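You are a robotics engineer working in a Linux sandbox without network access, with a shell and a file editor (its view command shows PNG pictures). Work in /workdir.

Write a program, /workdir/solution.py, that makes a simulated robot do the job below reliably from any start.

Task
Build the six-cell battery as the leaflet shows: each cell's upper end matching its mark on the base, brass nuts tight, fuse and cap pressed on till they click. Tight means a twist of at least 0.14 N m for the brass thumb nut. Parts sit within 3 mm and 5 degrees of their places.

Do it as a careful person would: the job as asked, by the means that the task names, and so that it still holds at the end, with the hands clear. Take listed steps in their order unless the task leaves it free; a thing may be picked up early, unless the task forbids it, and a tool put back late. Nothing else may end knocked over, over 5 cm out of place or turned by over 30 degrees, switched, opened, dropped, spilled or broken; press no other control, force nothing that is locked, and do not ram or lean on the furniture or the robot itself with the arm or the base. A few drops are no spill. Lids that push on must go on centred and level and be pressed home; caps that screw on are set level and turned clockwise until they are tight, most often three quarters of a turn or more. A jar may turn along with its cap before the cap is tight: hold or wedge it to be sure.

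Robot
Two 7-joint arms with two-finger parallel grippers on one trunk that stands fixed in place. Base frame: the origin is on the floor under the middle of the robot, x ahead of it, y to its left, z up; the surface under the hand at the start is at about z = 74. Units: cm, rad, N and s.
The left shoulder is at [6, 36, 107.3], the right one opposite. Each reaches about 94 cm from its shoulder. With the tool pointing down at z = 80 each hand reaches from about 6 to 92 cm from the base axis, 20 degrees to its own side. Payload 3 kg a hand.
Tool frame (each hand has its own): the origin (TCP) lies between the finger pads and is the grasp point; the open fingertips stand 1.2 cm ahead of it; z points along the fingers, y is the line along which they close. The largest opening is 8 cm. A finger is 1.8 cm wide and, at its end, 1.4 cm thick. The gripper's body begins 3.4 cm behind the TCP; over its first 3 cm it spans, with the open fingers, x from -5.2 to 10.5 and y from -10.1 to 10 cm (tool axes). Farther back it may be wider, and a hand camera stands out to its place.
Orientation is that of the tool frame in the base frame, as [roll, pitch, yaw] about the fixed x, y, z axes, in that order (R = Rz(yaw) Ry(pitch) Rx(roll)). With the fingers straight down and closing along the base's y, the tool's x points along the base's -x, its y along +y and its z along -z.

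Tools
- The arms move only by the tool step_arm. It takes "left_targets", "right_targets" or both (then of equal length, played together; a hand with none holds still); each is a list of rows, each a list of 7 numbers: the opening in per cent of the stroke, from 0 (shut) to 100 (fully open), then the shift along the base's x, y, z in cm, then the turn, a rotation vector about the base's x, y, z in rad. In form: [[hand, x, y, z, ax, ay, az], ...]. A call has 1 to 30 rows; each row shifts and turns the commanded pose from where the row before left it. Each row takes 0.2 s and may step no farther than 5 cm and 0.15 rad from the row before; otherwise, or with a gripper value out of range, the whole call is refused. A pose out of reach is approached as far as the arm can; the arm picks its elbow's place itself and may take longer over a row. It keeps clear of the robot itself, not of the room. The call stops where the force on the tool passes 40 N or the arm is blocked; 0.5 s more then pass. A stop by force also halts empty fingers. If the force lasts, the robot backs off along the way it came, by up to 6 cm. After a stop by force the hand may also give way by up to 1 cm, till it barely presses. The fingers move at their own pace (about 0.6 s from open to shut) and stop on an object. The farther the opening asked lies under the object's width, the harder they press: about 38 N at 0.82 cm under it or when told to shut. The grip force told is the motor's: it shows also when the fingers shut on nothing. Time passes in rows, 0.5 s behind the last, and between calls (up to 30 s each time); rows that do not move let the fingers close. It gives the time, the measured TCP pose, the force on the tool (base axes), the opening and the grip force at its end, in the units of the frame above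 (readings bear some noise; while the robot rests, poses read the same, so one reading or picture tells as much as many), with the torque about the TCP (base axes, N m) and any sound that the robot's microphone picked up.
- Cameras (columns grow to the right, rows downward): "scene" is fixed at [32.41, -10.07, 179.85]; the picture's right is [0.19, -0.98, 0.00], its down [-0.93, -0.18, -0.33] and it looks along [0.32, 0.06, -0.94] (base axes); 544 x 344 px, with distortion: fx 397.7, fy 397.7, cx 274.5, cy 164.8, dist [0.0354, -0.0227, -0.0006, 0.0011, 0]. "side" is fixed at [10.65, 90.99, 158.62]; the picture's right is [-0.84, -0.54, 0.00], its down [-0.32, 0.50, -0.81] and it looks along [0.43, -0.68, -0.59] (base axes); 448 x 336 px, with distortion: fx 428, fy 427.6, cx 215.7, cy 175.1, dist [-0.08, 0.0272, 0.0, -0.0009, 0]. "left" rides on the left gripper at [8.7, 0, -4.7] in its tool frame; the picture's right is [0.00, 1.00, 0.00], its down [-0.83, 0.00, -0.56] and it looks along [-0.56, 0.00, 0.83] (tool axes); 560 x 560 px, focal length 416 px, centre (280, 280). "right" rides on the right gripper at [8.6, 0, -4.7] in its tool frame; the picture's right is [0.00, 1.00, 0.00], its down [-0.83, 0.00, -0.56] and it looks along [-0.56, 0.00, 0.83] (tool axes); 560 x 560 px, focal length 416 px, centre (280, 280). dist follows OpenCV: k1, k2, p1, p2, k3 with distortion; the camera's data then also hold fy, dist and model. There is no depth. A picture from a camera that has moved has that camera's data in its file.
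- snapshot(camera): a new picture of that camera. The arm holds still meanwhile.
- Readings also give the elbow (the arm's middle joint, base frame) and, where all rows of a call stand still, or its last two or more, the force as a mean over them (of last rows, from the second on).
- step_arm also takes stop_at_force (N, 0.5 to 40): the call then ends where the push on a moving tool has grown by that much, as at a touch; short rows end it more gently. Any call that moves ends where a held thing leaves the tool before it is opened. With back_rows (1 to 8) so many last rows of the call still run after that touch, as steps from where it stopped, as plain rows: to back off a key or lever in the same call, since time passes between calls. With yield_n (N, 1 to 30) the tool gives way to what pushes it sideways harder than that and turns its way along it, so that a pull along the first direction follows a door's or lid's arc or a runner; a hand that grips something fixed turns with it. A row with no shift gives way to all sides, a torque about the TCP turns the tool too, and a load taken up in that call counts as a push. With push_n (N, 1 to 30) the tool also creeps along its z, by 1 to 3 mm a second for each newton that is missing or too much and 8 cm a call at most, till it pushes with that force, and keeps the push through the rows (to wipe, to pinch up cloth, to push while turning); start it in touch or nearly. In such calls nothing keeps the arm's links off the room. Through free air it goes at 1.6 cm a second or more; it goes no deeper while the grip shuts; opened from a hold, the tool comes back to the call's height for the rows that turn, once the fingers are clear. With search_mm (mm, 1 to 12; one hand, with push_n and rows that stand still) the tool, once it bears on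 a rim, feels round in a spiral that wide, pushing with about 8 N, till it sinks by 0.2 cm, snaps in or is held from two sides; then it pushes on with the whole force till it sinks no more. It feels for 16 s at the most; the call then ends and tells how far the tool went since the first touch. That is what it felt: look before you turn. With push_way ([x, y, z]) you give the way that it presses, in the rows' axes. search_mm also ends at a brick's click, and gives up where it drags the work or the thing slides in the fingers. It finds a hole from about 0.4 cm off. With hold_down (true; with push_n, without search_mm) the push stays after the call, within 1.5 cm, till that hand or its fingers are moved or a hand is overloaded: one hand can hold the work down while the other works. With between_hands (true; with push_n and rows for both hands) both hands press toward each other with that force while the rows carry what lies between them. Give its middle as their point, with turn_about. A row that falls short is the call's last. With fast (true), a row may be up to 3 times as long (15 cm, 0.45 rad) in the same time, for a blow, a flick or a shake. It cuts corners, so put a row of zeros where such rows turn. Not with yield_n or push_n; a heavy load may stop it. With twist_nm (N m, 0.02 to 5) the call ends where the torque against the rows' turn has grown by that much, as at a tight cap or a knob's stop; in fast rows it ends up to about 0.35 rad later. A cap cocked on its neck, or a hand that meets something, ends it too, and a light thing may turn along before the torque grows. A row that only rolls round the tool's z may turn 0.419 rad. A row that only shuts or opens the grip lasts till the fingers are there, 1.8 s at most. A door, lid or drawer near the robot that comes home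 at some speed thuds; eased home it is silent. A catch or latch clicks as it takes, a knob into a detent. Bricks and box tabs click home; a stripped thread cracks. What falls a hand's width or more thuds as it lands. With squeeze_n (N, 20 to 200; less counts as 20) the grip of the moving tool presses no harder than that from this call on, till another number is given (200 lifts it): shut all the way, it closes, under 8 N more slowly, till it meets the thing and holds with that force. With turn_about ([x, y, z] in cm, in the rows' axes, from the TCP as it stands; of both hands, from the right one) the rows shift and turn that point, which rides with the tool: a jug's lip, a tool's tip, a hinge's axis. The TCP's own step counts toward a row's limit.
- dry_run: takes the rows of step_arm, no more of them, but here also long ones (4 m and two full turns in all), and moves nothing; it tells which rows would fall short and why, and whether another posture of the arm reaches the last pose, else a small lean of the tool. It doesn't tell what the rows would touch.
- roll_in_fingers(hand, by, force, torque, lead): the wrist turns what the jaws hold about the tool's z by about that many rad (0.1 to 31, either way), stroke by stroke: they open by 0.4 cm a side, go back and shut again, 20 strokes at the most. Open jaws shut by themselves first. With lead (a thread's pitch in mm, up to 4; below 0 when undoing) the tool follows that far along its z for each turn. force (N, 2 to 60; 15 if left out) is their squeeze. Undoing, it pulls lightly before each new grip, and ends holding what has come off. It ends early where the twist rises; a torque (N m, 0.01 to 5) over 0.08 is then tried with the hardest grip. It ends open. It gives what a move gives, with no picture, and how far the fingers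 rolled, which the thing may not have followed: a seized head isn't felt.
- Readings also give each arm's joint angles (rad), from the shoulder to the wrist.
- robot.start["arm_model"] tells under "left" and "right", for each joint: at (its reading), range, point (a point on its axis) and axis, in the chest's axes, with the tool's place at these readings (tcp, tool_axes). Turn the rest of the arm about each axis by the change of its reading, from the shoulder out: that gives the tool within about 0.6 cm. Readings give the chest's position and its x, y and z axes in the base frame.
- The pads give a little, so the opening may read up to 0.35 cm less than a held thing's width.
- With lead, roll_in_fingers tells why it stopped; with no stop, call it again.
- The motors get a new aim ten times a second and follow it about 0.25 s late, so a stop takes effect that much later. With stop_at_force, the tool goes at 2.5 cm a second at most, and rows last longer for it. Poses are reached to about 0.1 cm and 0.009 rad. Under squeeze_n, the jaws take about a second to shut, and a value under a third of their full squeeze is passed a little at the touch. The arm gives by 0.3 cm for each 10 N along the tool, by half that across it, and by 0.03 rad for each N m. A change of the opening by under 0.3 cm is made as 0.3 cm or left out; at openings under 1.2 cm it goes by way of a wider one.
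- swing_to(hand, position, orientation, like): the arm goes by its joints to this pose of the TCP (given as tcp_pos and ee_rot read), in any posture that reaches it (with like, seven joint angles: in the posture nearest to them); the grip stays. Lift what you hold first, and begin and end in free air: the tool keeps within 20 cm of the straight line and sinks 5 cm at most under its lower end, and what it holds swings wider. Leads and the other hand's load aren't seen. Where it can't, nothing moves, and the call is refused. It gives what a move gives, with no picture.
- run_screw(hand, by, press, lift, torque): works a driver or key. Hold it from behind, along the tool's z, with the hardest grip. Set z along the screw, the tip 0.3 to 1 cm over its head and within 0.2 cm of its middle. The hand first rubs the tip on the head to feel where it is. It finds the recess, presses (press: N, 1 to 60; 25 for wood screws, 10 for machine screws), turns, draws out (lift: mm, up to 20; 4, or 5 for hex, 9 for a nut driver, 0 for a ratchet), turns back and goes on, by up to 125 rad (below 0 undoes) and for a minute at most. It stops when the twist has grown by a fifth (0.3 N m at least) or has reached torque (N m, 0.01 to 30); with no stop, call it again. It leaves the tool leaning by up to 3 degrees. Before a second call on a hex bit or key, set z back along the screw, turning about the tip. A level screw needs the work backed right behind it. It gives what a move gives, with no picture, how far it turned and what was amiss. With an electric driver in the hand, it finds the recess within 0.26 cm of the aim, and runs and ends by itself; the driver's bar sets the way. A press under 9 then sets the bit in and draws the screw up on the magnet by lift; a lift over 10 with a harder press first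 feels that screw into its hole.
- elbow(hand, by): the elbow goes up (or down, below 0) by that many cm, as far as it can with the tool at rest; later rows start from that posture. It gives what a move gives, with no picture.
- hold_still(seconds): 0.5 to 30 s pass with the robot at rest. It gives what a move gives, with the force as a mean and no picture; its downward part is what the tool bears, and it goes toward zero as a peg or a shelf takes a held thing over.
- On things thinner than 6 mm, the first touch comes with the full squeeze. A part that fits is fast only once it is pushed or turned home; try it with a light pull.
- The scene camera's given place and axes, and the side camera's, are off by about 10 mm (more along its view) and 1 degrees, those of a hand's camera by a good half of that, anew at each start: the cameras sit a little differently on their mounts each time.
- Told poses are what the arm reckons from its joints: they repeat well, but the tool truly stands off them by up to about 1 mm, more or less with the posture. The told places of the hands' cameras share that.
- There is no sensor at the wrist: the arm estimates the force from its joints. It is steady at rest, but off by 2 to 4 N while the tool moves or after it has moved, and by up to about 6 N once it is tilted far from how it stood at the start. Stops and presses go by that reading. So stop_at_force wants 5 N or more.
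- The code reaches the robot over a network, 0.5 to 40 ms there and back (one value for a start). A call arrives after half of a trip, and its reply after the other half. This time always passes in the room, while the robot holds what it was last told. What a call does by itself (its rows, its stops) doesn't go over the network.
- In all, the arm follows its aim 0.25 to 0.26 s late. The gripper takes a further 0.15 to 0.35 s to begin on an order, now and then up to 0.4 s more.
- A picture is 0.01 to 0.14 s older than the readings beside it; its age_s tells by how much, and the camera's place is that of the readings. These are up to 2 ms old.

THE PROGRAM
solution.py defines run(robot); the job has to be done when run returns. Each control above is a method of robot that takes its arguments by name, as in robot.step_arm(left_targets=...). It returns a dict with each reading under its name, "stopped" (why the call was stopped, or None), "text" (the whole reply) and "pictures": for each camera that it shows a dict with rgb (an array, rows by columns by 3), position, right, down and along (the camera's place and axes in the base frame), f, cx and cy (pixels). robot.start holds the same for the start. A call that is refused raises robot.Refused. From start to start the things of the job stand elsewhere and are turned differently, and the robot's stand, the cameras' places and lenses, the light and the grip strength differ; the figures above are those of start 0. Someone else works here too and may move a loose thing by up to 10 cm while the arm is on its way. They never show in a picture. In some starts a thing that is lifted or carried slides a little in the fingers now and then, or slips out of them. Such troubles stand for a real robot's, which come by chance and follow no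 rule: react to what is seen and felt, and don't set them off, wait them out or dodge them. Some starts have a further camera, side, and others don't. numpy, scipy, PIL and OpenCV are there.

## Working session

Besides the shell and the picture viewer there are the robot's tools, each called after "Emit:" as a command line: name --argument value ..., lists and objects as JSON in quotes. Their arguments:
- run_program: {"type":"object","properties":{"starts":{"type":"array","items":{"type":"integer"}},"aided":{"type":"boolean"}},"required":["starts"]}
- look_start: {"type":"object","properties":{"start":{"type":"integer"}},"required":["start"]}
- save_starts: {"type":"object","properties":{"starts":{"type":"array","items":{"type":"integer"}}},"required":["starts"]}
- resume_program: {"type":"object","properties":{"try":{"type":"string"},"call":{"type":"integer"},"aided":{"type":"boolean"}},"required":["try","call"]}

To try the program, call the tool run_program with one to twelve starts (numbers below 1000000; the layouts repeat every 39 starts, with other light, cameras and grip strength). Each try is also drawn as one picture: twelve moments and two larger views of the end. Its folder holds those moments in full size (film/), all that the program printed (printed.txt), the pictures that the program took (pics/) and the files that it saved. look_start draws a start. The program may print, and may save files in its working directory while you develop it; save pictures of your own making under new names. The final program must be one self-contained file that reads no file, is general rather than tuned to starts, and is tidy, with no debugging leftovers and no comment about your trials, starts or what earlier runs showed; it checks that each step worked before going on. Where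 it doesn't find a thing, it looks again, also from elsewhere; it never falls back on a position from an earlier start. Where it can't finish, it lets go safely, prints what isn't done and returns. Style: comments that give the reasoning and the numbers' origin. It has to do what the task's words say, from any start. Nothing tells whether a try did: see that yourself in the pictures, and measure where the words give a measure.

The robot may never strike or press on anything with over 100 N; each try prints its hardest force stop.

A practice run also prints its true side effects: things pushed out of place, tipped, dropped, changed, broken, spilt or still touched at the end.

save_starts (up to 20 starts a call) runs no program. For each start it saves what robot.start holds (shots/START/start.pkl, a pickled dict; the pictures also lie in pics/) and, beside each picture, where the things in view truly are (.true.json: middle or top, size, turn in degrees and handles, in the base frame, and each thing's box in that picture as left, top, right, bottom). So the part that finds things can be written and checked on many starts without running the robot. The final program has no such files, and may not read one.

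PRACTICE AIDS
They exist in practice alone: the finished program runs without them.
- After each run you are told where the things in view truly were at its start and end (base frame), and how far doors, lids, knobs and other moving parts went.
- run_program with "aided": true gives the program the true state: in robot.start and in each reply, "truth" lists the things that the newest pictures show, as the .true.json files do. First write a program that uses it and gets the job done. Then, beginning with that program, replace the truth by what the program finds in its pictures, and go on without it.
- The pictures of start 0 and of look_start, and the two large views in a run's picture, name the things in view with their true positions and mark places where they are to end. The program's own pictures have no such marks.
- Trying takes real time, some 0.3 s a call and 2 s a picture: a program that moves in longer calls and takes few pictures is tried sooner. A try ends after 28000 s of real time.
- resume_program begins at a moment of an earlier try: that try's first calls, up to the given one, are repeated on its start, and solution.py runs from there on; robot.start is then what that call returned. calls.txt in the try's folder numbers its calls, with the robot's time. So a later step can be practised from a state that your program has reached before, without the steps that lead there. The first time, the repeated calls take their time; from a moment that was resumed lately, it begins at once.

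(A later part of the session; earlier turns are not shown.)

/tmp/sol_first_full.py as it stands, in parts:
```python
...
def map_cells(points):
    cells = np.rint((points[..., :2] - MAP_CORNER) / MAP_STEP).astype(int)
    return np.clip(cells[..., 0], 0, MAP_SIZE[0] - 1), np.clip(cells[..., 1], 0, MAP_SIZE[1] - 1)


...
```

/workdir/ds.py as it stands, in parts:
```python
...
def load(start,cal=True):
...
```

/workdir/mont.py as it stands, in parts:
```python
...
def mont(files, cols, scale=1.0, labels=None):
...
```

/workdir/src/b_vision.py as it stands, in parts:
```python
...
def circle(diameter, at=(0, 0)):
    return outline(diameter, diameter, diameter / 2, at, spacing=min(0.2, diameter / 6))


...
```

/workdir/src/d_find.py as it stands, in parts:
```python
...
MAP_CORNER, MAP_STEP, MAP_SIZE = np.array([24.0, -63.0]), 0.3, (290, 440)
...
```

Emit:
run_program --starts '[78,84,91,106,113,79,85,87,115,116,80,81]' --aided true

```text
start 78: the program ran to its end; ended at 1219 s after 1122 calls; force stops 1, the hardest at 40 N; side effects: none; picture: runs/040_start78/film.png
truly, at the start (base frame, cm): battery base middle [73.3, -0.9, 79.4], turned -91.0 degrees; link strip middle [57.4, -5.9, 74.3], turned -9.0 degrees; black cell holder middle [76.1, 21.7, 76.0], turned -91.0 degrees; grey cell holder middle [51.8, 17.7, 75.0], turned 26.0 degrees; contact board middle [85.0, 18.9, 75.6], turned 88.0 degrees; battery cover middle [70.1, 21.8, 75.9], turned -91.0 degrees; lithium cell middle [52.9, -26.4, 77.5], turned -140.0 degrees; lithium cell middle [85.1, -22.5, 78.1], turned -89.0 degrees; lithium cell middle [79.6, -30.8, 77.5], turned -11.0 degrees; lithium cell middle [90.3, -17.2, 78.1], turned -89.0 degrees; lithium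 cell middle [87.5, -37.8, 77.5], turned 35.0 degrees; lithium cell middle [85.2, -27.7, 78.1], turned -89.0 degrees; brass thumb nut middle [60.7, -19.7, 74.6], turned -132.0 degrees; brass thumb nut middle [60.4, 2.8, 74.6], turned 81.0 degrees; purple fuse middle [83.9, 3.1, 74.4], turned 160.0 degrees; red socket cap middle [64.2, 5.3, 74.8], turned 99.0 degrees
truly, at the end (base frame, cm): battery base middle [44.2, -4.0, 79.4], turned -93.0 degrees; link strip middle [44.2, -4.1, 75.3], turned -93.0 degrees; black cell holder middle [44.2, -4.0, 76.2], turned -93.0 degrees; grey cell holder middle [44.2, -4.0, 82.2], turned 87.0 degrees; contact board middle [44.2, -4.0, 83.8], turned -93.0 degrees; battery cover middle [44.2, -4.0, 83.5], turned -93.0 degrees; lithium cell middle [44.5, 2.0, 79.1], turned -113.0 degrees; lithium cell middle [44.2, -5.3, 79.1], turned -33.0 degrees; lithium cell middle [44.3, -2.8, 79.1], turned 31.0 degrees; lithium cell middle [43.9, -10.0, 79.1], turned -172.0 degrees; lithium cell middle [44.0, -7.7, 79.1], turned 107.0 degrees; lithium cell middle [44.4, -0.4, 79.1], turned -47.0 degrees; brass thumb nut middle [44.6, 4.2, 85.0], turned 120.0 degrees; brass thumb nut middle [43.7, -12.2, 85.0], turned -59.0 degrees; purple fuse middle [44.0, -7.3, 84.9], turned 87.0 degrees; red socket cap middle [44.4, 0.0, 84.9], turned -92.0 degrees
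The battery is built.

start 84: the program ran to its end; ended at 1013 s after 945 calls; force stops 0; side effects: none; picture: runs/040_start84/film.png
truly, at the start (base frame, cm): battery base middle [72.1, 3.2, 79.4], turned -118.0 degrees; link strip middle [62.3, 27.2, 75.7], turned -91.0 degrees; black cell holder middle [69.2, 24.0, 75.8], turned -89.0 degrees; grey cell holder middle [46.4, 26.0, 74.6], turned -79.0 degrees; contact board middle [80.3, 26.8, 76.4], turned -91.0 degrees; battery cover middle [53.1, 8.3, 74.5], turned -31.0 degrees; lithium cell middle [62.4, -0.8, 77.5], turned 93.0 degrees; lithium cell middle [71.6, -16.8, 78.1], turned -84.0 degrees; lithium cell middle [81.8, -0.9, 77.5], turned 67.0 degrees; lithium cell middle [76.3, -11.2, 78.1], turned -84.0 degrees; lithium cell middle [87.8, -17.1, 77.5], turned -163.0 degrees; lithium cell middle [72.1, -22.0, 78.1], turned -84.0 degrees; brass thumb nut middle [58.1, -22.9, 74.6], turned -147.0 degrees; brass thumb nut middle [85.1, -27.0, 74.6], turned -143.0 degrees; purple fuse middle [46.8, -12.5, 74.8], turned 39.0 degrees; red socket cap middle [92.1, -21.8, 74.8], turned -8.0 degrees
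truly, at the end (base frame, cm): battery base middle [68.1, 4.4, 79.4], turned -58.0 degrees; link strip middle [68.0, 4.4, 75.3], turned -58.0 degrees; black cell holder middle [68.1, 4.4, 76.2], turned -58.0 degrees; grey cell holder middle [68.1, 4.4, 82.2], turned -58.0 degrees; contact board middle [68.1, 4.4, 83.8], turned -58.0 degrees; battery cover middle [68.1, 4.4, 83.5], turned -58.0 degrees; lithium cell middle [64.9, 9.5, 79.1], turned 110.0 degrees; lithium cell middle [66.2, 7.5, 79.1], turned -26.0 degrees; lithium cell middle [67.5, 5.4, 79.1], turned 41.0 degrees; lithium cell middle [68.7, 3.5, 79.1], turned -23.0 degrees; lithium cell middle [70.1, 1.4, 79.1], turned -71.0 degrees; lithium cell middle [71.3, -0.7, 79.1], turned -24.0 degrees; brass thumb nut middle [72.4, -2.6, 85.0], turned 74.0 degrees; brass thumb nut middle [63.8, 11.4, 85.0], turned 154.0 degrees; purple fuse middle [69.8, 1.6, 84.9], turned 122.0 degrees; red socket cap middle [66.0, 7.8, 84.9], turned -58.0 degrees
The battery is built.

start 91: the program ran to its end; ended at 1082 s after 998 calls; force stops 0; side effects: none; picture: runs/040_start91/film.png
truly, at the start (base frame, cm): battery base middle [73.9, 14.2, 79.4], turned -95.0 degrees; link strip middle [61.2, 47.4, 74.7], turned -3.0 degrees; black cell holder middle [74.2, 36.1, 76.0], turned -93.0 degrees; grey cell holder middle [49.2, 31.7, 75.5], turned 157.0 degrees; contact board middle [80.2, 35.8, 76.4], turned -93.0 degrees; battery cover middle [48.7, 13.7, 74.5], turned -129.0 degrees; lithium cell middle [80.9, 10.4, 77.5], turned -148.0 degrees; lithium cell middle [78.2, -6.2, 78.1], turned -104.0 degrees; lithium cell middle [52.1, 0.0, 77.5], turned -15.0 degrees; lithium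 cell middle [84.5, -2.4, 78.1], turned -104.0 degrees; lithium cell middle [60.2, -17.3, 77.5], turned 116.0 degrees; lithium cell middle [76.9, -11.2, 78.1], turned -104.0 degrees; brass thumb nut middle [64.1, -12.4, 75.2], turned 92.0 degrees; brass thumb nut middle [76.2, -22.8, 74.6], turned -83.0 degrees; purple fuse middle [60.2, 6.1, 74.4], turned 100.0 degrees; red socket cap middle [89.9, -16.8, 74.8], turned 96.0 degrees
truly, at the end (base frame, cm): battery base middle [41.9, -5.9, 79.4], turned -95.0 degrees; link strip middle [41.9, -5.9, 75.3], turned -95.0 degrees; black cell holder middle [41.9, -5.9, 76.2], turned -95.0 degrees; grey cell holder middle [41.9, -5.9, 82.2], turned 85.0 degrees; contact board middle [41.9, -5.9, 83.8], turned -95.0 degrees; battery cover middle [41.9, -5.9, 83.5], turned -95.0 degrees; lithium cell middle [41.6, -9.5, 79.1], turned 177.0 degrees; lithium cell middle [41.8, -7.1, 79.1], turned -80.0 degrees; lithium cell middle [42.4, 0.1, 79.1], turned -35.0 degrees; lithium cell middle [41.4, -11.9, 79.1], turned 161.0 degrees; lithium cell middle [42.0, -4.7, 79.1], turned 115.0 degrees; lithium cell middle [42.2, -2.3, 79.1], turned -81.0 degrees; brass thumb nut middle [41.1, -14.1, 85.0], turned -68.0 degrees; brass thumb nut middle [42.7, 2.3, 85.0], turned 159.0 degrees; purple fuse middle [41.6, -9.2, 84.9], turned 85.0 degrees; red socket cap middle [42.3, -2.0, 85.1], turned 85.0 degrees
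The battery is built.

start 106: the program ran to its end; ended at 747 s after 700 calls; force stops 0; side effects: none; picture: runs/040_start106/film.png
truly, at the start (base frame, cm): battery base middle [69.0, -5.1, 79.4], turned -92.0 degrees; link strip middle [52.1, -3.9, 74.3], turned -57.0 degrees; black cell holder middle [75.2, 17.2, 76.0], turned -90.0 degrees; grey cell holder middle [45.7, 15.9, 74.6], turned 81.0 degrees; contact board middle [81.2, 17.2, 76.4], turned -90.0 degrees; battery cover middle [69.2, 17.2, 75.9], turned -90.0 degrees; lithium cell middle [82.1, -16.6, 77.5], turned -154.0 degrees; lithium cell middle [72.0, -28.3, 78.1], turned -90.0 degrees; lithium cell middle [85.7, -30.5, 77.5], turned 74.0 degrees; lithium cell middle [77.2, -23.1, 78.1], turned -90.0 degrees; lithium cell middle [76.9, -12.5, 77.5], turned 68.0 degrees; lithium cell middle [72.0, -33.5, 78.1], turned -90.0 degrees; brass thumb nut middle [79.7, 1.8, 74.6], turned -173.0 degrees; brass thumb nut middle [47.2, -19.7, 74.6], turned -21.0 degrees; purple fuse middle [65.8, -29.5, 75.0], turned -179.0 degrees; red socket cap middle [81.7, -8.5, 74.8], turned -165.0 degrees
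truly, at the end (base frame, cm): battery base middle [69.5, -5.2, 79.4], turned -95.0 degrees; link strip middle [69.5, -5.2, 75.3], turned -95.0 degrees; black cell holder middle [69.5, -5.2, 76.2], turned -95.0 degrees; grey cell holder middle [69.5, -5.2, 82.2], turned 85.0 degrees; contact board middle [69.5, -5.3, 83.8], turned -95.0 degrees; battery cover middle [69.5, -5.3, 83.5], turned -95.0 degrees; lithium cell middle [69.7, -4.0, 79.1], turned -99.0 degrees; lithium cell middle [69.1, -11.2, 79.1], turned -50.0 degrees; lithium cell middle [69.3, -8.8, 79.1], turned 145.0 degrees; lithium cell middle [69.9, -1.6, 79.1], turned -64.0 degrees; lithium cell middle [70.1, 0.8, 79.1], turned 94.0 degrees; lithium cell middle [69.4, -6.4, 79.1], turned -50.0 degrees; brass thumb nut middle [70.2, 2.9, 85.0], turned 124.0 degrees; brass thumb nut middle [68.8, -13.4, 85.0], turned -162.0 degrees; purple fuse middle [69.3, -8.4, 84.9], turned 85.0 degrees; red socket cap middle [69.9, -1.3, 84.9], turned 86.0 degrees
The battery is built.

start 113: the program ran to its end; ended at 882 s after 880 calls; force stops 0; side effects: none; picture: runs/040_start113/film.png
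truly, at the start (base frame, cm): battery base middle [74.0, -5.4, 79.4], turned -86.0 degrees; link strip middle [55.3, 9.8, 74.3], turned -98.0 degrees; black cell holder middle [80.2, 16.9, 76.0], turned -92.0 degrees; grey cell holder middle [62.2, 17.6, 76.0], turned -92.0 degrees; contact board middle [86.2, 16.7, 76.4], turned -92.0 degrees; battery cover middle [71.4, 21.2, 75.7], turned -87.0 degrees; lithium cell middle [51.3, -8.9, 77.5], turned -90.0 degrees; lithium cell middle [78.3, -26.6, 78.1], turned -94.0 degrees; lithium cell middle [83.1, -15.3, 77.5], turned -45.0 degrees; lithium cell middle [83.8, -21.7, 78.1], turned -94.0 degrees; lithium cell middle [63.8, -6.6, 77.5], turned 123.0 degrees; lithium cell middle [78.0, -31.8, 78.1], turned -94.0 degrees; brass thumb nut middle [60.7, -0.2, 74.6], turned 91.0 degrees; brass thumb nut middle [83.4, -0.7, 74.6], turned -37.0 degrees; purple fuse middle [54.0, -15.7, 75.0], turned 124.0 degrees; red socket cap middle [91.8, -34.5, 74.8], turned 107.0 degrees
truly, at the end (base frame, cm): battery base middle [46.1, 8.1, 79.4], turned -86.0 degrees; link strip middle [46.0, 8.1, 75.3], turned -86.0 degrees; black cell holder middle [46.1, 8.2, 76.2], turned -86.0 degrees; grey cell holder middle [46.1, 8.1, 82.2], turned -86.0 degrees; contact board middle [46.1, 8.1, 83.8], turned -86.0 degrees; battery cover middle [46.1, 8.2, 83.5], turned -86.0 degrees; lithium cell middle [46.0, 9.4, 79.1], turned -71.0 degrees; lithium cell middle [46.2, 7.0, 79.1], turned -45.0 degrees; lithium cell middle [46.3, 4.6, 79.1], turned 19.0 degrees; lithium cell middle [46.5, 2.2, 79.1], turned -59.0 degrees; lithium cell middle [45.6, 14.2, 79.1], turned 142.0 degrees; lithium cell middle [45.8, 11.8, 79.1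], turned -44.0 degrees; brass thumb nut middle [46.7, -0.1, 85.0], turned -48.0 degrees; brass thumb nut middle [45.5, 16.3, 85.0], turned -100.0 degrees; purple fuse middle [46.3, 4.9, 84.9], turned -86.0 degrees; red socket cap middle [45.8, 12.1, 84.9], turned 94.0 degrees
The battery is built.

start 79: the program ran to its end; ended at 756 s after 752 calls; force stops 0; side effects: none; picture: runs/040_start79/film.png
truly, at the start (base frame, cm): battery base middle [44.0, -0.2, 79.4], turned -173.0 degrees; link strip middle [62.4, 20.8, 75.7], turned -102.0 degrees; black cell holder middle [74.1, 14.8, 75.8], turned 73.0 degrees; grey cell holder middle [54.2, 27.4, 75.0], turned -83.0 degrees; contact board middle [78.6, 9.6, 76.4], turned -102.0 degrees; battery cover middle [68.3, 19.5, 75.9], turned -102.0 degrees; lithium cell middle [73.1, -30.3, 77.5], turned 0.0 degrees; lithium cell middle [73.8, -14.9, 78.1], turned -93.0 degrees; lithium cell middle [44.4, -13.4, 77.5], turned -10.0 degrees; lithium cell middle [79.3, -9.9, 78.1], turned -93.0 degrees; lithium cell middle [65.1, -4.7, 77.5], turned 71.0 degrees; lithium cell middle [73.5, -20.0, 78.1], turned -93.0 degrees; brass thumb nut middle [88.5, -30.6, 74.6], turned 163.0 degrees; brass thumb nut middle [49.3, -27.1, 74.6], turned 71.0 degrees; purple fuse middle [51.0, -13.1, 74.4], turned 86.0 degrees; red socket cap middle [70.7, -34.5, 74.8], turned -7.0 degrees
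truly, at the end (base frame, cm): battery base middle [44.1, -0.2, 79.4], turned -173.0 degrees; link strip middle [44.1, -0.2, 75.3], turned -173.0 degrees; black cell holder middle [44.2, -0.2, 76.2], turned -173.0 degrees; grey cell holder middle [44.1, -0.2, 82.2], turned -173.0 degrees; contact board middle [44.1, -0.2, 83.8], turned -173.0 degrees; battery cover middle [44.1, -0.2, 83.5], turned -173.0 degrees; lithium cell middle [40.6, -0.6, 79.1], turned -38.0 degrees; lithium cell middle [43.0, -0.3, 79.1], turned -146.0 degrees; lithium cell middle [50.1, 0.6, 79.1], turned -78.0 degrees; lithium cell middle [38.2, -0.9, 79.1], turned -145.0 degrees; lithium cell middle [45.4, 0.0, 79.1], turned 3.0 degrees; lithium cell middle [47.8, 0.3, 79.1], turned -146.0 degrees; brass thumb nut middle [52.2, 0.9, 85.0], turned 96.0 degrees; brass thumb nut middle [36.0, -1.2, 85.0], turned -43.0 degrees; purple fuse middle [41.0, -0.6, 84.9], turned -173.0 degrees; red socket cap middle [48.1, 0.3, 84.9], turned 8.0 degrees
The battery is built.

start 85: the program ran to its end; ended at 918 s after 910 calls; force stops 0; side effects: none; picture: runs/040_start85/film.png
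truly, at the start (base frame, cm): battery base middle [51.5, 2.1, 79.4], turned 26.0 degrees; link strip middle [48.4, 25.1, 75.7], turned -89.0 degrees; black cell holder middle [60.4, 25.4, 76.0], turned -89.0 degrees; grey cell holder middle [39.4, 31.8, 75.3], turned -89.0 degrees; contact board middle [66.4, 25.5, 76.4], turned -89.0 degrees; battery cover middle [54.4, 25.2, 75.9], turned -89.0 degrees; lithium cell middle [45.9, -13.1, 77.5], turned -146.0 degrees; lithium cell middle [69.1, -18.0, 78.1], turned -97.0 degrees; lithium cell middle [70.8, -2.8, 77.5], turned -50.0 degrees; lithium cell middle [75.0, -13.5, 78.1], turned -97.0 degrees; lithium cell middle [75.5, -7.1, 77.5], turned 56.0 degrees; lithium cell middle [68.5, -23.1, 78.1], turned -97.0 degrees; brass thumb nut middle [65.5, 4.6, 74.6], turned 134.0 degrees; brass thumb nut middle [37.2, -13.3, 74.6], turned 43.0 degrees; purple fuse middle [49.8, -8.1, 74.8], turned -164.0 degrees; red socket cap middle [64.0, 10.6, 74.8], turned -9.0 degrees
truly, at the end (base frame, cm): battery base middle [51.4, 2.1, 79.4], turned 26.0 degrees; link strip middle [51.4, 2.1, 75.3], turned -154.0 degrees; black cell holder middle [51.4, 2.1, 76.2], turned -154.0 degrees; grey cell holder middle [51.5, 2.1, 82.2], turned -154.0 degrees; contact board middle [51.5, 2.1, 83.8], turned 26.0 degrees; battery cover middle [51.5, 2.1, 83.5], turned 26.0 degrees; lithium cell middle [46.0, -0.5, 79.1], turned 165.0 degrees; lithium cell middle [48.2, 0.5, 79.1], turned -132.0 degrees; lithium cell middle [54.7, 3.7, 79.1], turned -99.0 degrees; lithium cell middle [56.8, 4.7, 79.1], turned -138.0 degrees; lithium cell middle [50.4, 1.6, 79.1], turned 6.0 degrees; lithium cell middle [52.5, 2.6, 79.1],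 turned -132.0 degrees; brass thumb nut middle [58.8, 5.7, 85.0], turned -29.0 degrees; brass thumb nut middle [44.1, -1.5, 85.0], turned -105.0 degrees; purple fuse middle [54.4, 3.5, 84.9], turned 26.0 degrees; red socket cap middle [47.9, 0.3, 84.9], turned 26.0 degrees
The battery is built.

start 87: the program ran to its end; ended at 858 s after 817 calls; force stops 0; side effects: none; picture: runs/040_start87/film.png
truly, at the start (base frame, cm): battery base middle [53.8, -0.1, 79.4], turned -175.0 degrees; link strip middle [54.5, 16.3, 75.7], turned -92.0 degrees; black cell holder middle [66.5, 15.8, 76.0], turned -92.0 degrees; grey cell holder middle [45.5, 20.0, 75.1], turned 120.0 degrees; contact board middle [72.5, 15.6, 76.4], turned -92.0 degrees; battery cover middle [60.5, 16.0, 75.9], turned -92.0 degrees; lithium cell middle [67.8, -0.6, 77.5], turned -16.0 degrees; lithium cell middle [69.7, -17.5, 78.1], turned -77.0 degrees; lithium cell middle [77.7, -36.1, 77.5], turned 158.0 degrees; lithium cell middle [73.6, -11.2, 78.1], turned -77.0 degrees; lithium cell middle [60.3, -11.5, 77.5], turned -178.0 degrees; lithium cell middle [70.8, -22.5, 78.1], turned -77.0 degrees; brass thumb nut middle [73.3, -38.3, 74.6], turned 97.0 degrees; brass thumb nut middle [36.0, -15.6, 74.6], turned 77.0 degrees; purple fuse middle [83.3, -34.5, 74.4], turned 139.0 degrees; red socket cap middle [49.2, -37.8, 74.8], turned 102.0 degrees
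truly, at the end (base frame, cm): battery base middle [53.8, 0.0, 79.4], turned -175.0 degrees; link strip middle [53.8, 0.0, 75.3], turned 5.0 degrees; black cell holder middle [53.9, 0.0, 76.2], turned 5.0 degrees; grey cell holder middle [53.9, 0.0, 82.2], turned 5.0 degrees; contact board middle [53.9, 0.0, 83.8], turned -175.0 degrees; battery cover middle [53.8, 0.0, 83.5], turned -174.0 degrees; lithium cell middle [50.3, -0.4, 79.1], turned -41.0 degrees; lithium cell middle [57.5, 0.4, 79.1], turned -132.0 degrees; lithium cell middle [55.1, 0.1, 79.1], turned 131.0 degrees; lithium cell middle [52.7, -0.1, 79.1], turned -138.0 degrees; lithium cell middle [59.9, 0.6, 79.1], turned 113.0 degrees; lithium cell middle [47.9, -0.5, 79.1], turned -132.0 degrees; brass thumb nut middle [45.6, -0.8, 85.0], turned -7.0 degrees; brass thumb nut middle [62.0, 0.7, 85.0], turned -35.0 degrees; purple fuse middle [50.7, -0.3, 85.0], turned -175.0 degrees; red socket cap middle [57.8, 0.4, 84.9], turned -174.0 degrees
The battery is built.

start 115: the program ran to its end; ended at 782 s after 775 calls; force stops 0; side effects: none; picture: runs/040_start115/film.png
truly, at the start (base frame, cm): battery base middle [69.7, -1.8, 79.4], turned -156.0 degrees; link strip middle [53.6, 24.8, 75.7], turned 97.0 degrees; black cell holder middle [68.5, 20.0, 76.0], turned -81.0 degrees; grey cell holder middle [47.1, 18.9, 75.5], turned 82.0 degrees; contact board middle [79.4, 27.3, 75.9], turned -176.0 degrees; battery cover middle [62.6, 19.1, 75.9], turned -81.0 degrees; lithium cell middle [79.0, -15.2, 77.5], turned -165.0 degrees; lithium cell middle [66.7, -19.9, 78.1], turned -93.0 degrees; lithium cell middle [40.1, -8.5, 77.5], turned -21.0 degrees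; lithium cell middle [72.2, -15.0, 78.1], turned -93.0 degrees; lithium cell middle [47.3, -18.4, 77.5], turned -53.0 degrees; lithium cell middle [66.5, -25.1, 78.1], turned -93.0 degrees; brass thumb nut middle [79.6, -24.1, 74.6], turned 103.0 degrees; brass thumb nut middle [61.0, -26.1, 75.2], turned 96.0 degrees; purple fuse middle [71.6, -38.6, 74.4], turned -61.0 degrees; red socket cap middle [50.8, -3.0, 74.8], turned -41.0 degrees
truly, at the end (base frame, cm): battery base middle [64.1, -2.1, 79.4], turned -127.0 degrees; link strip middle [64.2, -2.1, 75.3], turned 53.0 degrees; black cell holder middle [64.2, -2.0, 76.2], turned -126.0 degrees; grey cell holder middle [64.2, -2.1, 82.2], turned 53.0 degrees; contact board middle [64.1, -2.1, 83.8], turned -126.0 degrees; battery cover middle [64.1, -2.1, 83.5], turned -126.0 degrees; lithium cell middle [62.1, -5.0, 79.1], turned -156.0 degrees; lithium cell middle [66.3, 0.9, 79.1], turned -100.0 degrees; lithium cell middle [67.8, 2.8, 79.1], turned -57.0 degrees; lithium cell middle [60.6, -6.9, 79.1], turned -99.0 degrees; lithium cell middle [64.9, -1.1, 79.1], turned -74.0 degrees; lithium cell middle [63.5, -3.0, 79.1], turned -100.0 degrees; brass thumb nut middle [69.0, 4.5, 85.0], turned -27.0 degrees; brass thumb nut middle [59.2, -8.7, 85.0], turned -36.0 degrees; purple fuse middle [62.2, -4.7, 85.0], turned 54.0 degrees; red socket cap middle [66.5, 1.1, 84.9], turned -126.0 degrees
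The battery is built.

start 116: the program ran to its end; ended at 1247 s after 1135 calls; force stops 1, the hardest at 40 N; side effects: none; picture: runs/040_start116/film.png
truly, at the start (base frame, cm): battery base middle [59.5, -3.9, 79.4], turned 173.0 degrees; link strip middle [58.2, 22.2, 75.7], turned -90.0 degrees; black cell holder middle [50.9, 15.8, 75.7], turned -107.0 degrees; grey cell holder middle [76.4, 2.3, 74.6], turned -83.0 degrees; contact board middle [72.5, 28.6, 76.4], turned 73.0 degrees; battery cover middle [64.2, 22.2, 75.9], turned -90.0 degrees; lithium cell middle [57.3, 2.9, 77.5], turned 63.0 degrees; lithium cell middle [68.2, -16.8, 78.1], turned -94.0 degrees; lithium cell middle [43.2, -13.8, 77.5], turned -156.0 degrees; lithium cell middle [73.7, -11.9, 78.1], turned -94.0 degrees; lithium cell middle [69.5, -28.2, 77.5], turned -51.0 degrees; lithium cell middle [67.9, -22.0, 78.1], turned -94.0 degrees; brass thumb nut middle [45.0, 8.8, 74.6], turned -155.0 degrees; brass thumb nut middle [50.4, -31.2, 74.6], turned -62.0 degrees; purple fuse middle [66.2, 6.0, 74.4], turned -46.0 degrees; red socket cap middle [45.9, -8.3, 74.8], turned 134.0 degrees
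truly, at the end (base frame, cm): battery base middle [54.0, -4.2, 79.4], turned 145.0 degrees; link strip middle [54.0, -4.1, 75.3], turned -35.0 degrees; black cell holder middle [54.0, -4.1, 76.2], turned -35.0 degrees; grey cell holder middle [54.0, -4.1, 82.2], turned -35.0 degrees; contact board middle [53.9, -4.2, 83.8], turned 145.0 degrees; battery cover middle [53.9, -4.2, 83.5], turned 145.0 degrees; lithium cell middle [55.0, -4.8, 79.1], turned 132.0 degrees; lithium cell middle [53.0, -3.4, 79.1], turned -24.0 degrees; lithium cell middle [58.9, -7.6, 79.1], turned -88.0 degrees; lithium cell middle [56.9, -6.2, 79.1], turned -9.0 degrees; lithium cell middle [51.1, -2.1, 79.1], turned 49.0 degrees; lithium cell middle [49.1, -0.7, 79.1], turned -8.0 degrees; brass thumb nut middle [60.7, -8.9, 85.0], turned 47.0 degrees; brass thumb nut middle [47.3, 0.5, 85.0], turned 174.0 degrees; purple fuse middle [51.4, -2.4, 84.9], turned 145.0 degrees; red socket cap middle [57.2, -6.5, 84.9], turned 145.0 degrees
Stopped because the cap stays 0.2 cm over its seat. Not done: cap.

start 80: the program ran to its end; ended at 781 s after 753 calls; force stops 0; side effects: none; picture: runs/040_start80/film.png
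truly, at the start (base frame, cm): battery base middle [63.0, 10.0, 79.4], turned -90.0 degrees; link strip middle [58.2, 32.2, 75.7], turned -90.0 degrees; black cell holder middle [70.2, 32.2, 76.0], turned -90.0 degrees; grey cell holder middle [50.9, 23.4, 75.6], turned 109.0 degrees; contact board middle [75.7, 30.9, 76.4], turned 88.0 degrees; battery cover middle [64.2, 32.2, 75.9], turned -90.0 degrees; lithium cell middle [75.9, 18.9, 77.5], turned -5.0 degrees; lithium cell middle [69.0, -12.5, 78.1], turned -91.0 degrees; lithium cell middle [70.5, -24.3, 77.5], turned -17.0 degrees; lithium cell middle [74.2, -7.3, 78.1], turned -91.0 degrees; lithium cell middle [69.5, -0.9, 77.5], turned -137.0 degrees; lithium cell middle [68.9, -17.7, 78.1], turned -91.0 degrees; brass thumb nut middle [55.9, -15.8, 74.6], turned -83.0 degrees; brass thumb nut middle [61.7, -18.1, 74.6], turned -92.0 degrees; purple fuse middle [70.5, 10.1, 74.4], turned -103.0 degrees; red socket cap middle [48.8, 1.7, 75.4], turned 166.0 degrees
truly, at the end (base frame, cm): battery base middle [63.1, 10.1, 79.4], turned -90.0 degrees; link strip middle [63.1, 10.1, 75.3], turned 90.0 degrees; black cell holder middle [63.1, 10.1, 76.2], turned -90.0 degrees; grey cell holder middle [63.1, 10.1, 82.2], turned 90.0 degrees; contact board middle [63.1, 10.1, 83.8], turned -90.0 degrees; battery cover middle [63.1, 10.1, 83.5], turned -90.0 degrees; lithium cell middle [63.1, 6.5, 79.1], turned -50.0 degrees; lithium cell middle [63.2, 4.2, 79.1], turned -60.0 degrees; lithium cell middle [63.2, 11.3, 79.1], turned 13.0 degrees; lithium cell middle [63.2, 8.9, 79.1], turned -76.0 degrees; lithium cell middle [63.1, 16.1, 79.1], turned -152.0 degrees; lithium cell middle [63.2, 13.7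, 79.1], turned -61.0 degrees; brass thumb nut middle [63.1, 1.9, 85.0], turned 148.0 degrees; brass thumb nut middle [63.1, 18.3, 85.0], turned 146.0 degrees; purple fuse middle [63.1, 7.0, 84.9], turned 90.0 degrees; red socket cap middle [63.1, 14.1, 84.9], turned -90.0 degrees
The battery is built.

start 81: the program ran to its end; ended at 935 s after 883 calls; force stops 1, the hardest at 40 N; side effects: none; picture: runs/040_start81/film.png
truly, at the start (base frame, cm): battery base middle [63.0, 15.0, 79.4], turned -90.0 degrees; link strip middle [58.2, 37.2, 75.7], turned -90.0 degrees; black cell holder middle [70.1, 26.1, 75.6], turned -88.0 degrees; grey cell holder middle [52.9, 31.9, 75.9], turned 88.0 degrees; contact board middle [76.2, 37.2, 76.4], turned -90.0 degrees; battery cover middle [64.1, 42.8, 75.8], turned -83.0 degrees; lithium cell middle [71.4, 6.8, 77.5], turned -46.0 degrees; lithium cell middle [70.0, -9.1, 78.1], turned -90.0 degrees; lithium cell middle [69.9, 13.6, 77.5], turned -170.0 degrees; lithium cell middle [75.2, -3.9, 78.1], turned -90.0 degrees; lithium cell middle [50.6, 12.7, 77.5], turned 17.0 degrees; lithium cell middle [69.9, -14.3, 78.1], turned -90.0 degrees; brass thumb nut middle [76.1, 9.2, 74.6], turned -26.0 degrees; brass thumb nut middle [41.7, 7.5, 74.6], turned -29.0 degrees; purple fuse middle [56.2, 11.8, 74.4], turned 11.0 degrees; red socket cap middle [58.6, -15.9, 74.8], turned -127.0 degrees
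truly, at the end (base frame, cm): battery base middle [39.8, 24.1, 79.4], turned -91.0 degrees; link strip middle [39.8, 24.1, 75.3], turned -91.0 degrees; black cell holder middle [39.8, 24.1, 76.2], turned -91.0 degrees; grey cell holder middle [39.8, 24.1, 82.2], turned 89.0 degrees; contact board middle [39.8, 24.1, 83.8], turned -91.0 degrees; battery cover middle [39.8, 24.1, 83.5], turned -91.0 degrees; lithium cell middle [39.8, 25.3, 79.1], turned -60.0 degrees; lithium cell middle [39.8, 22.9, 79.1], turned -78.0 degrees; lithium cell middle [39.8, 20.5, 79.1], turned 159.0 degrees; lithium cell middle [39.7, 18.1, 79.1], turned -76.0 degrees; lithium cell middle [39.9, 30.1, 79.1], turned 1.0 degrees; lithium cell middle [39.9, 27.7, 79.1], turned -57.0 degrees; brass thumb nut middle [39.9, 32.3, 85.0], turned 146.0 degrees; brass thumb nut middle [39.7, 15.9, 85.0], turned -167.0 degrees; purple fuse middle [39.8, 20.9, 84.9], turned 89.0 degrees; red socket cap middle [39.9, 28.1, 84.9], turned -90.0 degrees
The battery is built.
```

```bash
cd /workdir; ./sm 040; for s in 78 116 81; do echo == $s; ./lg 040_start$s | grep -E -B4 -A1 "stopped in row.*(passed|over|blocked|40)" | grep -v "picture\|changed by as much" | cut -c1-330 | head -8; done
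```

```text
106 823.3 li bl pl mi pl mi pl vmi mi gr co co nu10.51 vnu nu10.57 fu10.85 P20* ca10.37 P20*
113 881.4 vba li bl pl mi pl mi pl mi gr co co nu10.54 vnu nu10.53 [fingers met something beside fuse] vfu fu10.95 P20* vca ca10.36 P20*
115 826.3 vba li bl pl mi pl mi pl mi gr co co nu10.53 nu10.53 vfu fu11.01 P20* ca10.32 P20*
116 1192.2 vba li bl pl mi pl mi pl mi [there is no way to take grey holde] [there is no way to take grey holde] [there is no way to take grey holde] [there is no way to take grey holde] [there is no way to take grey holde] gr gr' co co co' nu10.53 nu10.56 vfu fu10.93 P20* ca10.63 ca'10.77 ca'10.68 vca ca10.4 P20* P28* P34*
78 1228.9 vba [link strip is no longer where it w] li bl pl mi pl mi pl [minus cell slipped out of fingers] mi gr vco co co nu10.5 nu [nut slipped out of fingers] nu10.87 nu'10.52 [fuse could not be made out in fing] [fuse slipped out of fingers] vfu fu11.05 P20* ca10.4 P20*
79 793.6 li bl pl mi pl mi pl mi gr gr' gr' co co co' nu10.78 nu'10.52 vnu nu10.54 fu10.89 P20* ca10.33 P20*
80 810.5 li bl pl mi pl pl' mi pl mi mi' gr P20 co co nu10.77 nu'10.53 nu10.59 vfu fu10.95 P20 P28* ca10.32 P20*
81 923.2 vba li bl pl [minus cell slipped out of fingers] mi pl mi pl mi gr co co nu10.54 nu10.53 vfu fu10.95 P20* ca10.76 ca'10.84 ca'10.38 P20*
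84 1006.0 vba li bl pl mi pl vpl pl mi vpl pl mi [grey holder is no longer where it ] gr gr' co co nu10.55 vnu nu10.52 vfu fu10.78 P20* vca ca10.33 P20*
85 926.8 li bl pl [minus cell could not be made out i] [minus cell slipped out of fingers] mi pl mi pl [minus cell was not found] mi vgr gr co co' [cover could not be made out in fin] [cover slipped out of fingers] co nu10.54 nu10.53 vfu fu11.03 P20* ca10.39 P20*
87 905.7 li bl pl mi pl mi pl mi gr co co co' nu10.5 nu10.95 nu'10.94 nu'10.58 vfu vfu [fingers met something beside fuse] fu10.83* ca10.3 P20*
91 1011.1 vba [fingers met something beside link ] [fingers met something beside link ] [marks on base could not be read] [fingers met something beside link ] vli li bl pl mi pl mi pl mi gr co co nu10.52 nu10.48 fu10.88 P20* vca ca10.35 P20* P28*
== 78
1055.8     +'left': 2} t=1006.5 L[82.28, 3.83, 78.14] F[1.2, 2.1, 0.8] w4.41 J[0.3, 1.2, 0.2, 1.1, -0.3, 0.5, 0.2] | 
1056.0     +'left': 1, 'stop_at_force': 8} t=1007.2 L[82.28, 3.83, 78.15] F[1.2, 2.1, 0.8] w4.41 J[0.3, 1.2, 0.2, 1.1, -0.3, 0.5, 0.2] | 
1056.4 TAKE left fuse 0.85 cost 1.3 lean 23 True [-0.014  0.025  0.    -0.    -0.    -0.002]
1056.8     +'left': 4, 'stop_at_force': 7} t=1009.3 L[83.34, 3.4, 75.45] F[1.6, 1.8, 0.7] w4.41 J[0.3, 1.3, 0.2, 1.0, -0.3, 0.5, 0.2] / stopped in row 4 (left hand): the force on the tool passed its limit at 40 N (the readings are from after the stop); the commanded pose is now the measured one
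1057.0     +'left': 1} t=1010.0 L[83.36, 3.36, 75.55] F[1.7, 1.9, 0.0] w4.41 J[0.3, 1.3, 0.2, 1.0, -0.3, 0.5, 0.2]
== 116
 837.7 INSPECT grey holder 0.7 [76.368  2.556 73.913] 0 [ 0.269 -0.047 -0.284  0.008 -0.002 -0.   ]
 837.7 STATE 700 8
 838.2 PICK 2.89 right grey holder
 838.5     +'right': 3} t=836.5 R[80.45, -8.52, 84.96] F[-1.3, -1.0, -0.1] w3.95 J[0.1, 1.1, 0.3, 1.0, 0.2, 1.0, -1.5] / stopped in row 3 (right hand): the force on the tool passed its limit at 40 N (the readings are from after the stop); the commanded pose is now the measured one
 839.3     +'right': 2, 'stop_at_force': 8} t=840.0 R[77.58, -7.2, 78.64] F[-2.2, -0.4, 1.3] w3.95 J[0.1, 1.1, 0.3, 1.2, 0.2, 0.8, -1.6]
== 81
 795.0     +'left': 2} t=801.0 L[56.28, 11.31, 78.25] F[0.3, 0.4, 1.9] w4.06 J[-0.2, 0.6, 0.6, 2.1, -0.7, 0.5, -0.5] | 
 795.2     +'left': 1, 'stop_at_force': 8} t=801.8 L[56.27, 11.31, 78.27] F[0.4, 0.6, 2.6] w4.06 J[-0.2, 0.6, 0.6, 2.1, -0.7, 0.5, -0.5] | 
 795.8 TAKE left fuse 0.95 cost 0.0 lean 0 True [-0.003 -0.022  0.001 -0.    -0.    -0.   ]
 796.4     +'left': 3, 'stop_at_force': 7} t=803.9 L[56.27, 11.28, 75.29] F[0.3, -0.1, 1.3] w4.06 J[-0.1, 0.7, 0.5, 2.1, -0.7, 0.5, -0.4] / stopped in row 3 (left hand): the force on the tool passed its limit at 40 N (the readings are from after the stop); the commanded pose is now the measured one
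 796.6     +'left': 1} t=804.6 L[56.25, 11.3, 75.41] F[-0.6, 0.2, 1.2] w4.06 J[-0.1, 0.7, 0.5, 2.1, -0.7, 0.5, -0.4]
```

```bash
cd /workdir && for s in 116 91; do ./ls_ 040_start$s 150 | grep -E "cap|AT |IN |PRESSED|LOCATE" | grep -v "TRUTH\|FOUND" | tail -22; echo; done; ./ls_ 040_start87 150 | grep -E "SEEN fuse|PRESSED";  ./ls_ 040_start115 150 | grep -E "SEEN fuse|PRESSED"
```

```text
1133.8 PICK 0.11 right cap
1134.9 TAKE right cap 1.0 cost 0.0 lean 0 True [ 0.014 -0.06   0.    -0.    -0.     0.001]
1136.5 HELD cap 1.49 0 [ 0.007  0.     0.118 -0.     0.     0.002]
1136.6 PUT right cap (0, 0) (0.0, 10.35)
1139.8 LOCATE 2 0.57 0.57 [53.952 -4.208 74.   ] [ 0.051  0.028 -0.     0.    -0.    -0.004]
1140.9 HELD cap 1.1 0 [ 0.004  0.     0.014 -0.     0.     0.001]
1142.2 HELD cap 1.02 0 [ 0.02   0.    -0.063  0.     0.     0.002]
1142.5 LOCATE 3 0.59 0.59 [53.957 -4.203 74.   ] [-0.002 -0.007  0.     0.    -0.     0.001]
1145.0 AT [-4.303  0.032 11.258 -3.703  0.034 11.259]
1148.6 HELD cap 1.04 0 [-0.01   0.     0.063 -0.    -0.    -0.001]
1148.6 IN 10.4 False
1155.3 LOCATE 2 0.45 0.45 [53.973 -4.192 74.   ] [-0.006 -0.019 -0.    -0.    -0.     0.001]
1155.3 SEEN cap 0.96 [-4.329  0.084 10.377 -3.729  0.083 10.37 ]
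1161.0 PRESSED 20 0.12 True
1164.0 LOCATE 2 0.35 0.35 [53.994 -4.243 74.   ] [-0.046  0.03   0.    -0.    -0.     0.015]
1164.1 SEEN cap 0.62 [-4.243  0.131 10.358 -3.643  0.121 10.347]
1170.3 PRESSED 28 0.12 True
1176.6 LOCATE 2 0.37 0.37 [54.    -4.229 74.   ] [ 0.004 -0.015  0.     0.     0.    -0.004]
1176.7 SEEN cap 0.71 [-4.285  0.148 10.358 -3.685  0.145 10.347]
1184.6 PRESSED 34 0.07 True
1190.9 LOCATE 2 0.37 0.37 [53.941 -4.228 74.   ] [ 0.049  0.032 -0.    -0.    -0.    -0.001]
1191.0 SEEN cap 0.67 [-4.268  0.119 10.329 -3.668  0.111 10.32 ]

 964.7 DOWN cap [56.093  0.149 74.   ] 6
 965.5 PICK 0.24 left cap
 970.2 INSPECT cap 0.97 [56.068  0.376 74.102] 1 [-0.001  0.228  0.102 -0.013 -0.004  0.001]
 970.7 PICK 0.24 left cap
 971.8 TAKE left cap 0.94 cost 0.0 lean 0 True [-0.003 -0.023  0.    -0.    -0.    -0.001]
 974.2 HELD cap 1.49 0 [-0.001  0.     0.172  0.     0.     0.01 ]
 974.3 PUT left cap (0, 0) (3.141592653589793, 10.35)
 977.8 LOCATE 2 0.53 0.53 [41.885 -5.923 74.   ] [ 0.122  0.145 -0.    -0.     0.    -0.   ]
 979.1 HELD cap 1.33 0 [-0.008  0.    -0.005  0.    -0.    -0.006]
 980.4 HELD cap 0.99 0 [-0.006  0.     0.002 -0.    -0.    -0.002]
 980.7 LOCATE 3 0.54 0.54 [41.894 -5.919 74.   ] [-0.005  0.009  0.    -0.     0.    -0.   ]
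 981.3 AT [-3.672 -0.008 11.249 -4.272 -0.009 11.248]
 984.3 HELD cap 1.0 0 [ 0.01   0.    -0.     0.     0.    -0.001]
 984.3 IN 10.35 False
 988.6 LOCATE 2 0.47 0.47 [41.877 -5.93  74.   ] [ 0.013 -0.016 -0.     0.    -0.    -0.001]
 988.6 SEEN cap 0.83 [-4.314 -0.077 10.31  -3.714 -0.078 10.312]
 994.8 PRESSED 20 0.26 True
 998.5 LOCATE 2 0.47 0.47 [41.844 -5.945 74.   ] [ 0.018 -0.031 -0.     0.     0.    -0.005]
 998.6 SEEN cap 0.97 [-4.298 -0.121 10.329 -3.698 -0.12  10.33 ]
1006.1 PRESSED 28 0.27 True
1009.2 LOCATE 2 0.49 0.49 [41.877 -5.955 74.   ] [ 0.007  0.034  0.    -0.     0.     0.005]
1009.2 SEEN cap 0.97 [-4.289 -0.087 10.304 -3.689 -0.085 10.306]

 871.5 SEEN fuse 0.83 [ 2.855 -0.039 10.642  3.454 -0.049 10.649]
 899.7 PRESSED 20 0.06 True
 769.4 SEEN fuse 0.73 [ 2.866  0.071 10.961  3.466  0.064 10.963]
 775.0 PRESSED 20 0.39 True
 777.5 SEEN fuse 0.68 [ 2.867  0.055 10.601  3.467  0.051 10.601]
 819.2 PRESSED 20 0.13 True
```

```bash
cd /workdir && ./lg 040_start116 | awk '($1>828 && $1<845)' | grep -v TRUTH | cut -c1-250; cat why.py | head -30; cat > tmp/v8.py <<'E'
from tlying2 import *
run='040_start116'; d=glob.glob(f'runs/{run}')[0]; ims=[]
for f in sorted(glob.glob(d+'/bench*.pkl'),key=lambda f:int(f.split('bench')[-1][:-4])):
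    B=pickle.load(open(f,'rb')); L=B['room']['leaflets']
    im=cv2.applyColorMap(np.clip(np.maximum(L*9,B['room']['clutter']*30),0,255).astype(np.uint8),cv2.COLORMAP_JET)
    for n,p in B['parts']: c=map_cells(p[:3,3]); cv2.circle(im,(int(c[1]),int(c[0])),3,(255,255,255),-1)
    ims.append(im[::-1,::-1].copy()); r=np.where(L.max(1)>0)[0].min(); print(f,MAP_CORNER[0]+MAP_STEP*r, [round(MAP_CORNER[0]+MAP_STEP*np.argmax(L[:,c]>0),1) for c in (60,140,220,300,380)])
cv2.imwrite('pics/a.png',mont(ims,4,0.9))
E
PYTHONPATH=$PYTHONPATH:/workdir python3 tmp/v8.py; python3 - <<'E'
import json,glob
for f in glob.glob('/workdir/shots/38/pics/*scene.true.json'):
    d=json.load(open(f)); d=d if isinstance(d,list) else d['things']
    for t in d:
        if t['centre'][0]>74: print(t['name'],t.get('centre'),t.get('size'),t.get('yaw'),t.get('tilt'))
E
```

```text
 831.7 FOUND base[54.  -4.1 74.6]t0s0.59 grey [76.3  2.3 74.8]t0s0.68 conta[72.5 28.6 75.6]t0s0.71 cover[64.2 22.2 75.9]t1s0.92 nut[ 50.4 -31.3  74.8]t1s0.75 nut[45.1  8.8 74.8]t1s0.73 cap[45.9 -8.4 74.8]t1s0.83 fuse[65.8  5.6 74.6]t6s0.72
 835.5 PICK 2.47 right grey holder
 836.4     +'right': 17} t=833.9 R[73.87, -10.26, 84.45] F[-1.2, -0.6, -0.6] w5.95 J[0.0, 0.8, 0.3, 1.5, 0.2, 0.8, -1.6] | 
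 836.8     picture 237 right
 837.1     +'right': 2} t=834.9 R[81.8, -9.34, 88.16] F[-2.2, -0.3, -0.5] w5.95 J[0.1, 1.1, 0.3, 0.9, 0.2, 1.1, -1.5] | 
 837.4     picture 238 right
 837.7 INSPECT grey holder 0.7 [76.368  2.556 73.913] 0 [ 0.269 -0.047 -0.284  0.008 -0.002 -0.   ]
 837.7 STATE 700 8
 838.2 PICK 2.89 right grey holder
 838.5     +'right': 3} t=836.5 R[80.45, -8.52, 84.96] F[-1.3, -1.0, -0.1] w3.95 J[0.1, 1.1, 0.3, 1.0, 0.2, 1.0, -1.5] / stopped in row 3 (right hand): the force on the tool passed its limit at 40 N (the readings are from after the stop); the command
 839.3     +'right': 2, 'stop_at_force': 8} t=840.0 R[77.58, -7.2, 78.64] F[-2.2, -0.4, 1.3] w3.95 J[0.1, 1.1, 0.3, 1.2, 0.2, 0.8, -1.6]
 839.7     picture 239 right
 839.7 TAKE right grey holder 0.79 cost 1.2 lean 23 True [-0.083  0.038  0.001 -0.    -0.002 -0.   ]
 840.1     +'right': 3, 'stop_at_force': 7} t=841.4 R[77.56, -6.84, 77.63] F[-1.8, 1.1, 0.1] w3.95 J[0.1, 1.1, 0.3, 1.2, 0.2, 0.8, -1.6] / stopped in row 2 (right hand): the force on the tool changed by as much as was asked; the commanded pose now li
 840.3     +'right': 1} t=842.1 R[77.6, -7.33, 78.67] F[-1.5, 0.6, -0.9] w3.95 J[0.1, 1.1, 0.3, 1.2, 0.2, 0.8, -1.6]
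 840.5     +'right': 1} t=843.3 R[77.61, -7.33, 78.69] F[-0.9, 0.1, -0.4] w3.15 J[0.1, 1.1, 0.3, 1.2, 0.2, 0.8, -1.6]
 841.0     +'right': 3, 'stop_at_force': 7} t=845.0 R[77.44, -6.2, 75.93] F[-2.5, -0.5, 1.6] w3.15 J[0.1, 1.2, 0.3, 1.1, 0.2, 0.8, -1.6]
 841.6     +'right': 1, 'squeeze_n': 200} t=846.1 R[77.42, -6.2, 75.97] F[-5.2, 0.1, 2.5] w2.78 J[0.1, 1.2, 0.3, 1.1, 0.2, 0.8, -1.6]
 841.6 GRIP 2.78 2.8
 842.3     +'right': 3} t=847.3 R[77.45, -6.1, 79.49] F[-1.2, -0.5, -2.7] w2.78 J[0.1, 1.1, 0.3, 1.2, 0.2, 0.9, -1.5]
 842.8     picture 240 right
 843.2 HELD grey holder 0.46 28 [-0.135 -0.003 -0.033  0.004 -0.005 -0.005]
 843.2 STATE 712 8
 843.5 PUT right grey holder (0, 0) (0.0, 7.6)
from tlying2 import *
import collections
def why(b,p):
    relief=b.relief(p); C=collections.Counter()
    for sk in (False,True):
        for g in grasps(p,sk):
            able=[a for a in b.arms if a.might_reach(g.tool)]
            hand,fing=apply(g.tool,HAND),apply(g.tool,finger_points(g.opening))
            C[sk,'reach' if not able else '', 'hand' if headroom(relief.wide,hand)<0.3 else '', 'fing' if headroom(relief.narrow,fing)<-0.15 else '', 'appr' if crowding(relief,g.tool@pose((0,0,-3)),g.opening) is None else '']+=1
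    print(p.kind.name,p.middle,'axis',p.pose[:3,2],'yaw',round(yaw_of(p.pose)/DEG)); [print('   ',k,v) for k,v in sorted(C.items())]
def plot(b,name='pics/a.png',without=None):
    r=b.relief(without); im=np.dstack([np.clip(r.narrow*20,0,255),np.clip(r.clutter*40,0,255),b.room.bare*60]).astype(np.uint8)
    if without is not None: im[map_cells(without.points)]=(0,0,255)
    return im[::-1,::-1].copy()
if __name__=='__main__':
    ims=[]
    for run in sys.argv[1:]:
        seen=set()
        for k,l in pics_before(run,'TROUBLE there is no way'):
            t=float(l.split()[0]); n=[x.split()[2] for x in loglines(run) if ' STATE ' in x and float(x.split()[0])>=t]
            if not n: continue
            b=bench_of(run,n[0]); name=l.split('take the ')[1]
            for p in b.loose:
                key=(name,*np.round(p.middle[:2]/3))
                if p.kind.name==name and key not in seen and (p.kind not in CELLS or toppled(p.pose) or 1):
                    seen.add(key); print(run,n[0],b.battery.middle,round(yaw_of(b.battery.pose)/DEG)); why(b,p); ims.append(plot(b,without=p))
    cv2.imwrite('pics/a.png',mont(ims,3,1.3))
runs/040_start116/bench1.pkl 79.8 [np.float64(82.2), np.float64(24.0), np.float64(81.3), np.float64(24.0), np.float64(24.0)]
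runs/040_start116/bench2.pkl 79.8 [np.float64(82.2), np.float64(24.0), np.float64(81.3), np.float64(24.0), np.float64(80.1)]
runs/040_start116/bench3.pkl 79.19999999999999 [np.float64(82.8), np.float64(24.0), np.float64(81.3), np.float64(24.0), np.float64(24.0)]
runs/040_start116/bench4.pkl 80.69999999999999 [np.float64(82.2), np.float64(24.0), np.float64(81.3), np.float64(24.0), np.float64(24.0)]
runs/040_start116/bench5.pkl 79.8 [np.float64(82.2), np.float64(24.0), np.float64(81.3), np.float64(24.0), np.float64(24.0)]
runs/040_start116/bench6.pkl 80.1 [np.float64(81.6), np.float64(24.0), np.float64(81.3), np.float64(24.0), np.float64(80.7)]
runs/040_start116/bench7.pkl 79.19999999999999 [np.float64(82.8), np.float64(24.0), np.float64(81.3), np.float64(24.0), np.float64(24.0)]
grey cell holder [76.4, 2.3, 74.6] [18.0, 2.8, 1.2] -83.0 0
```

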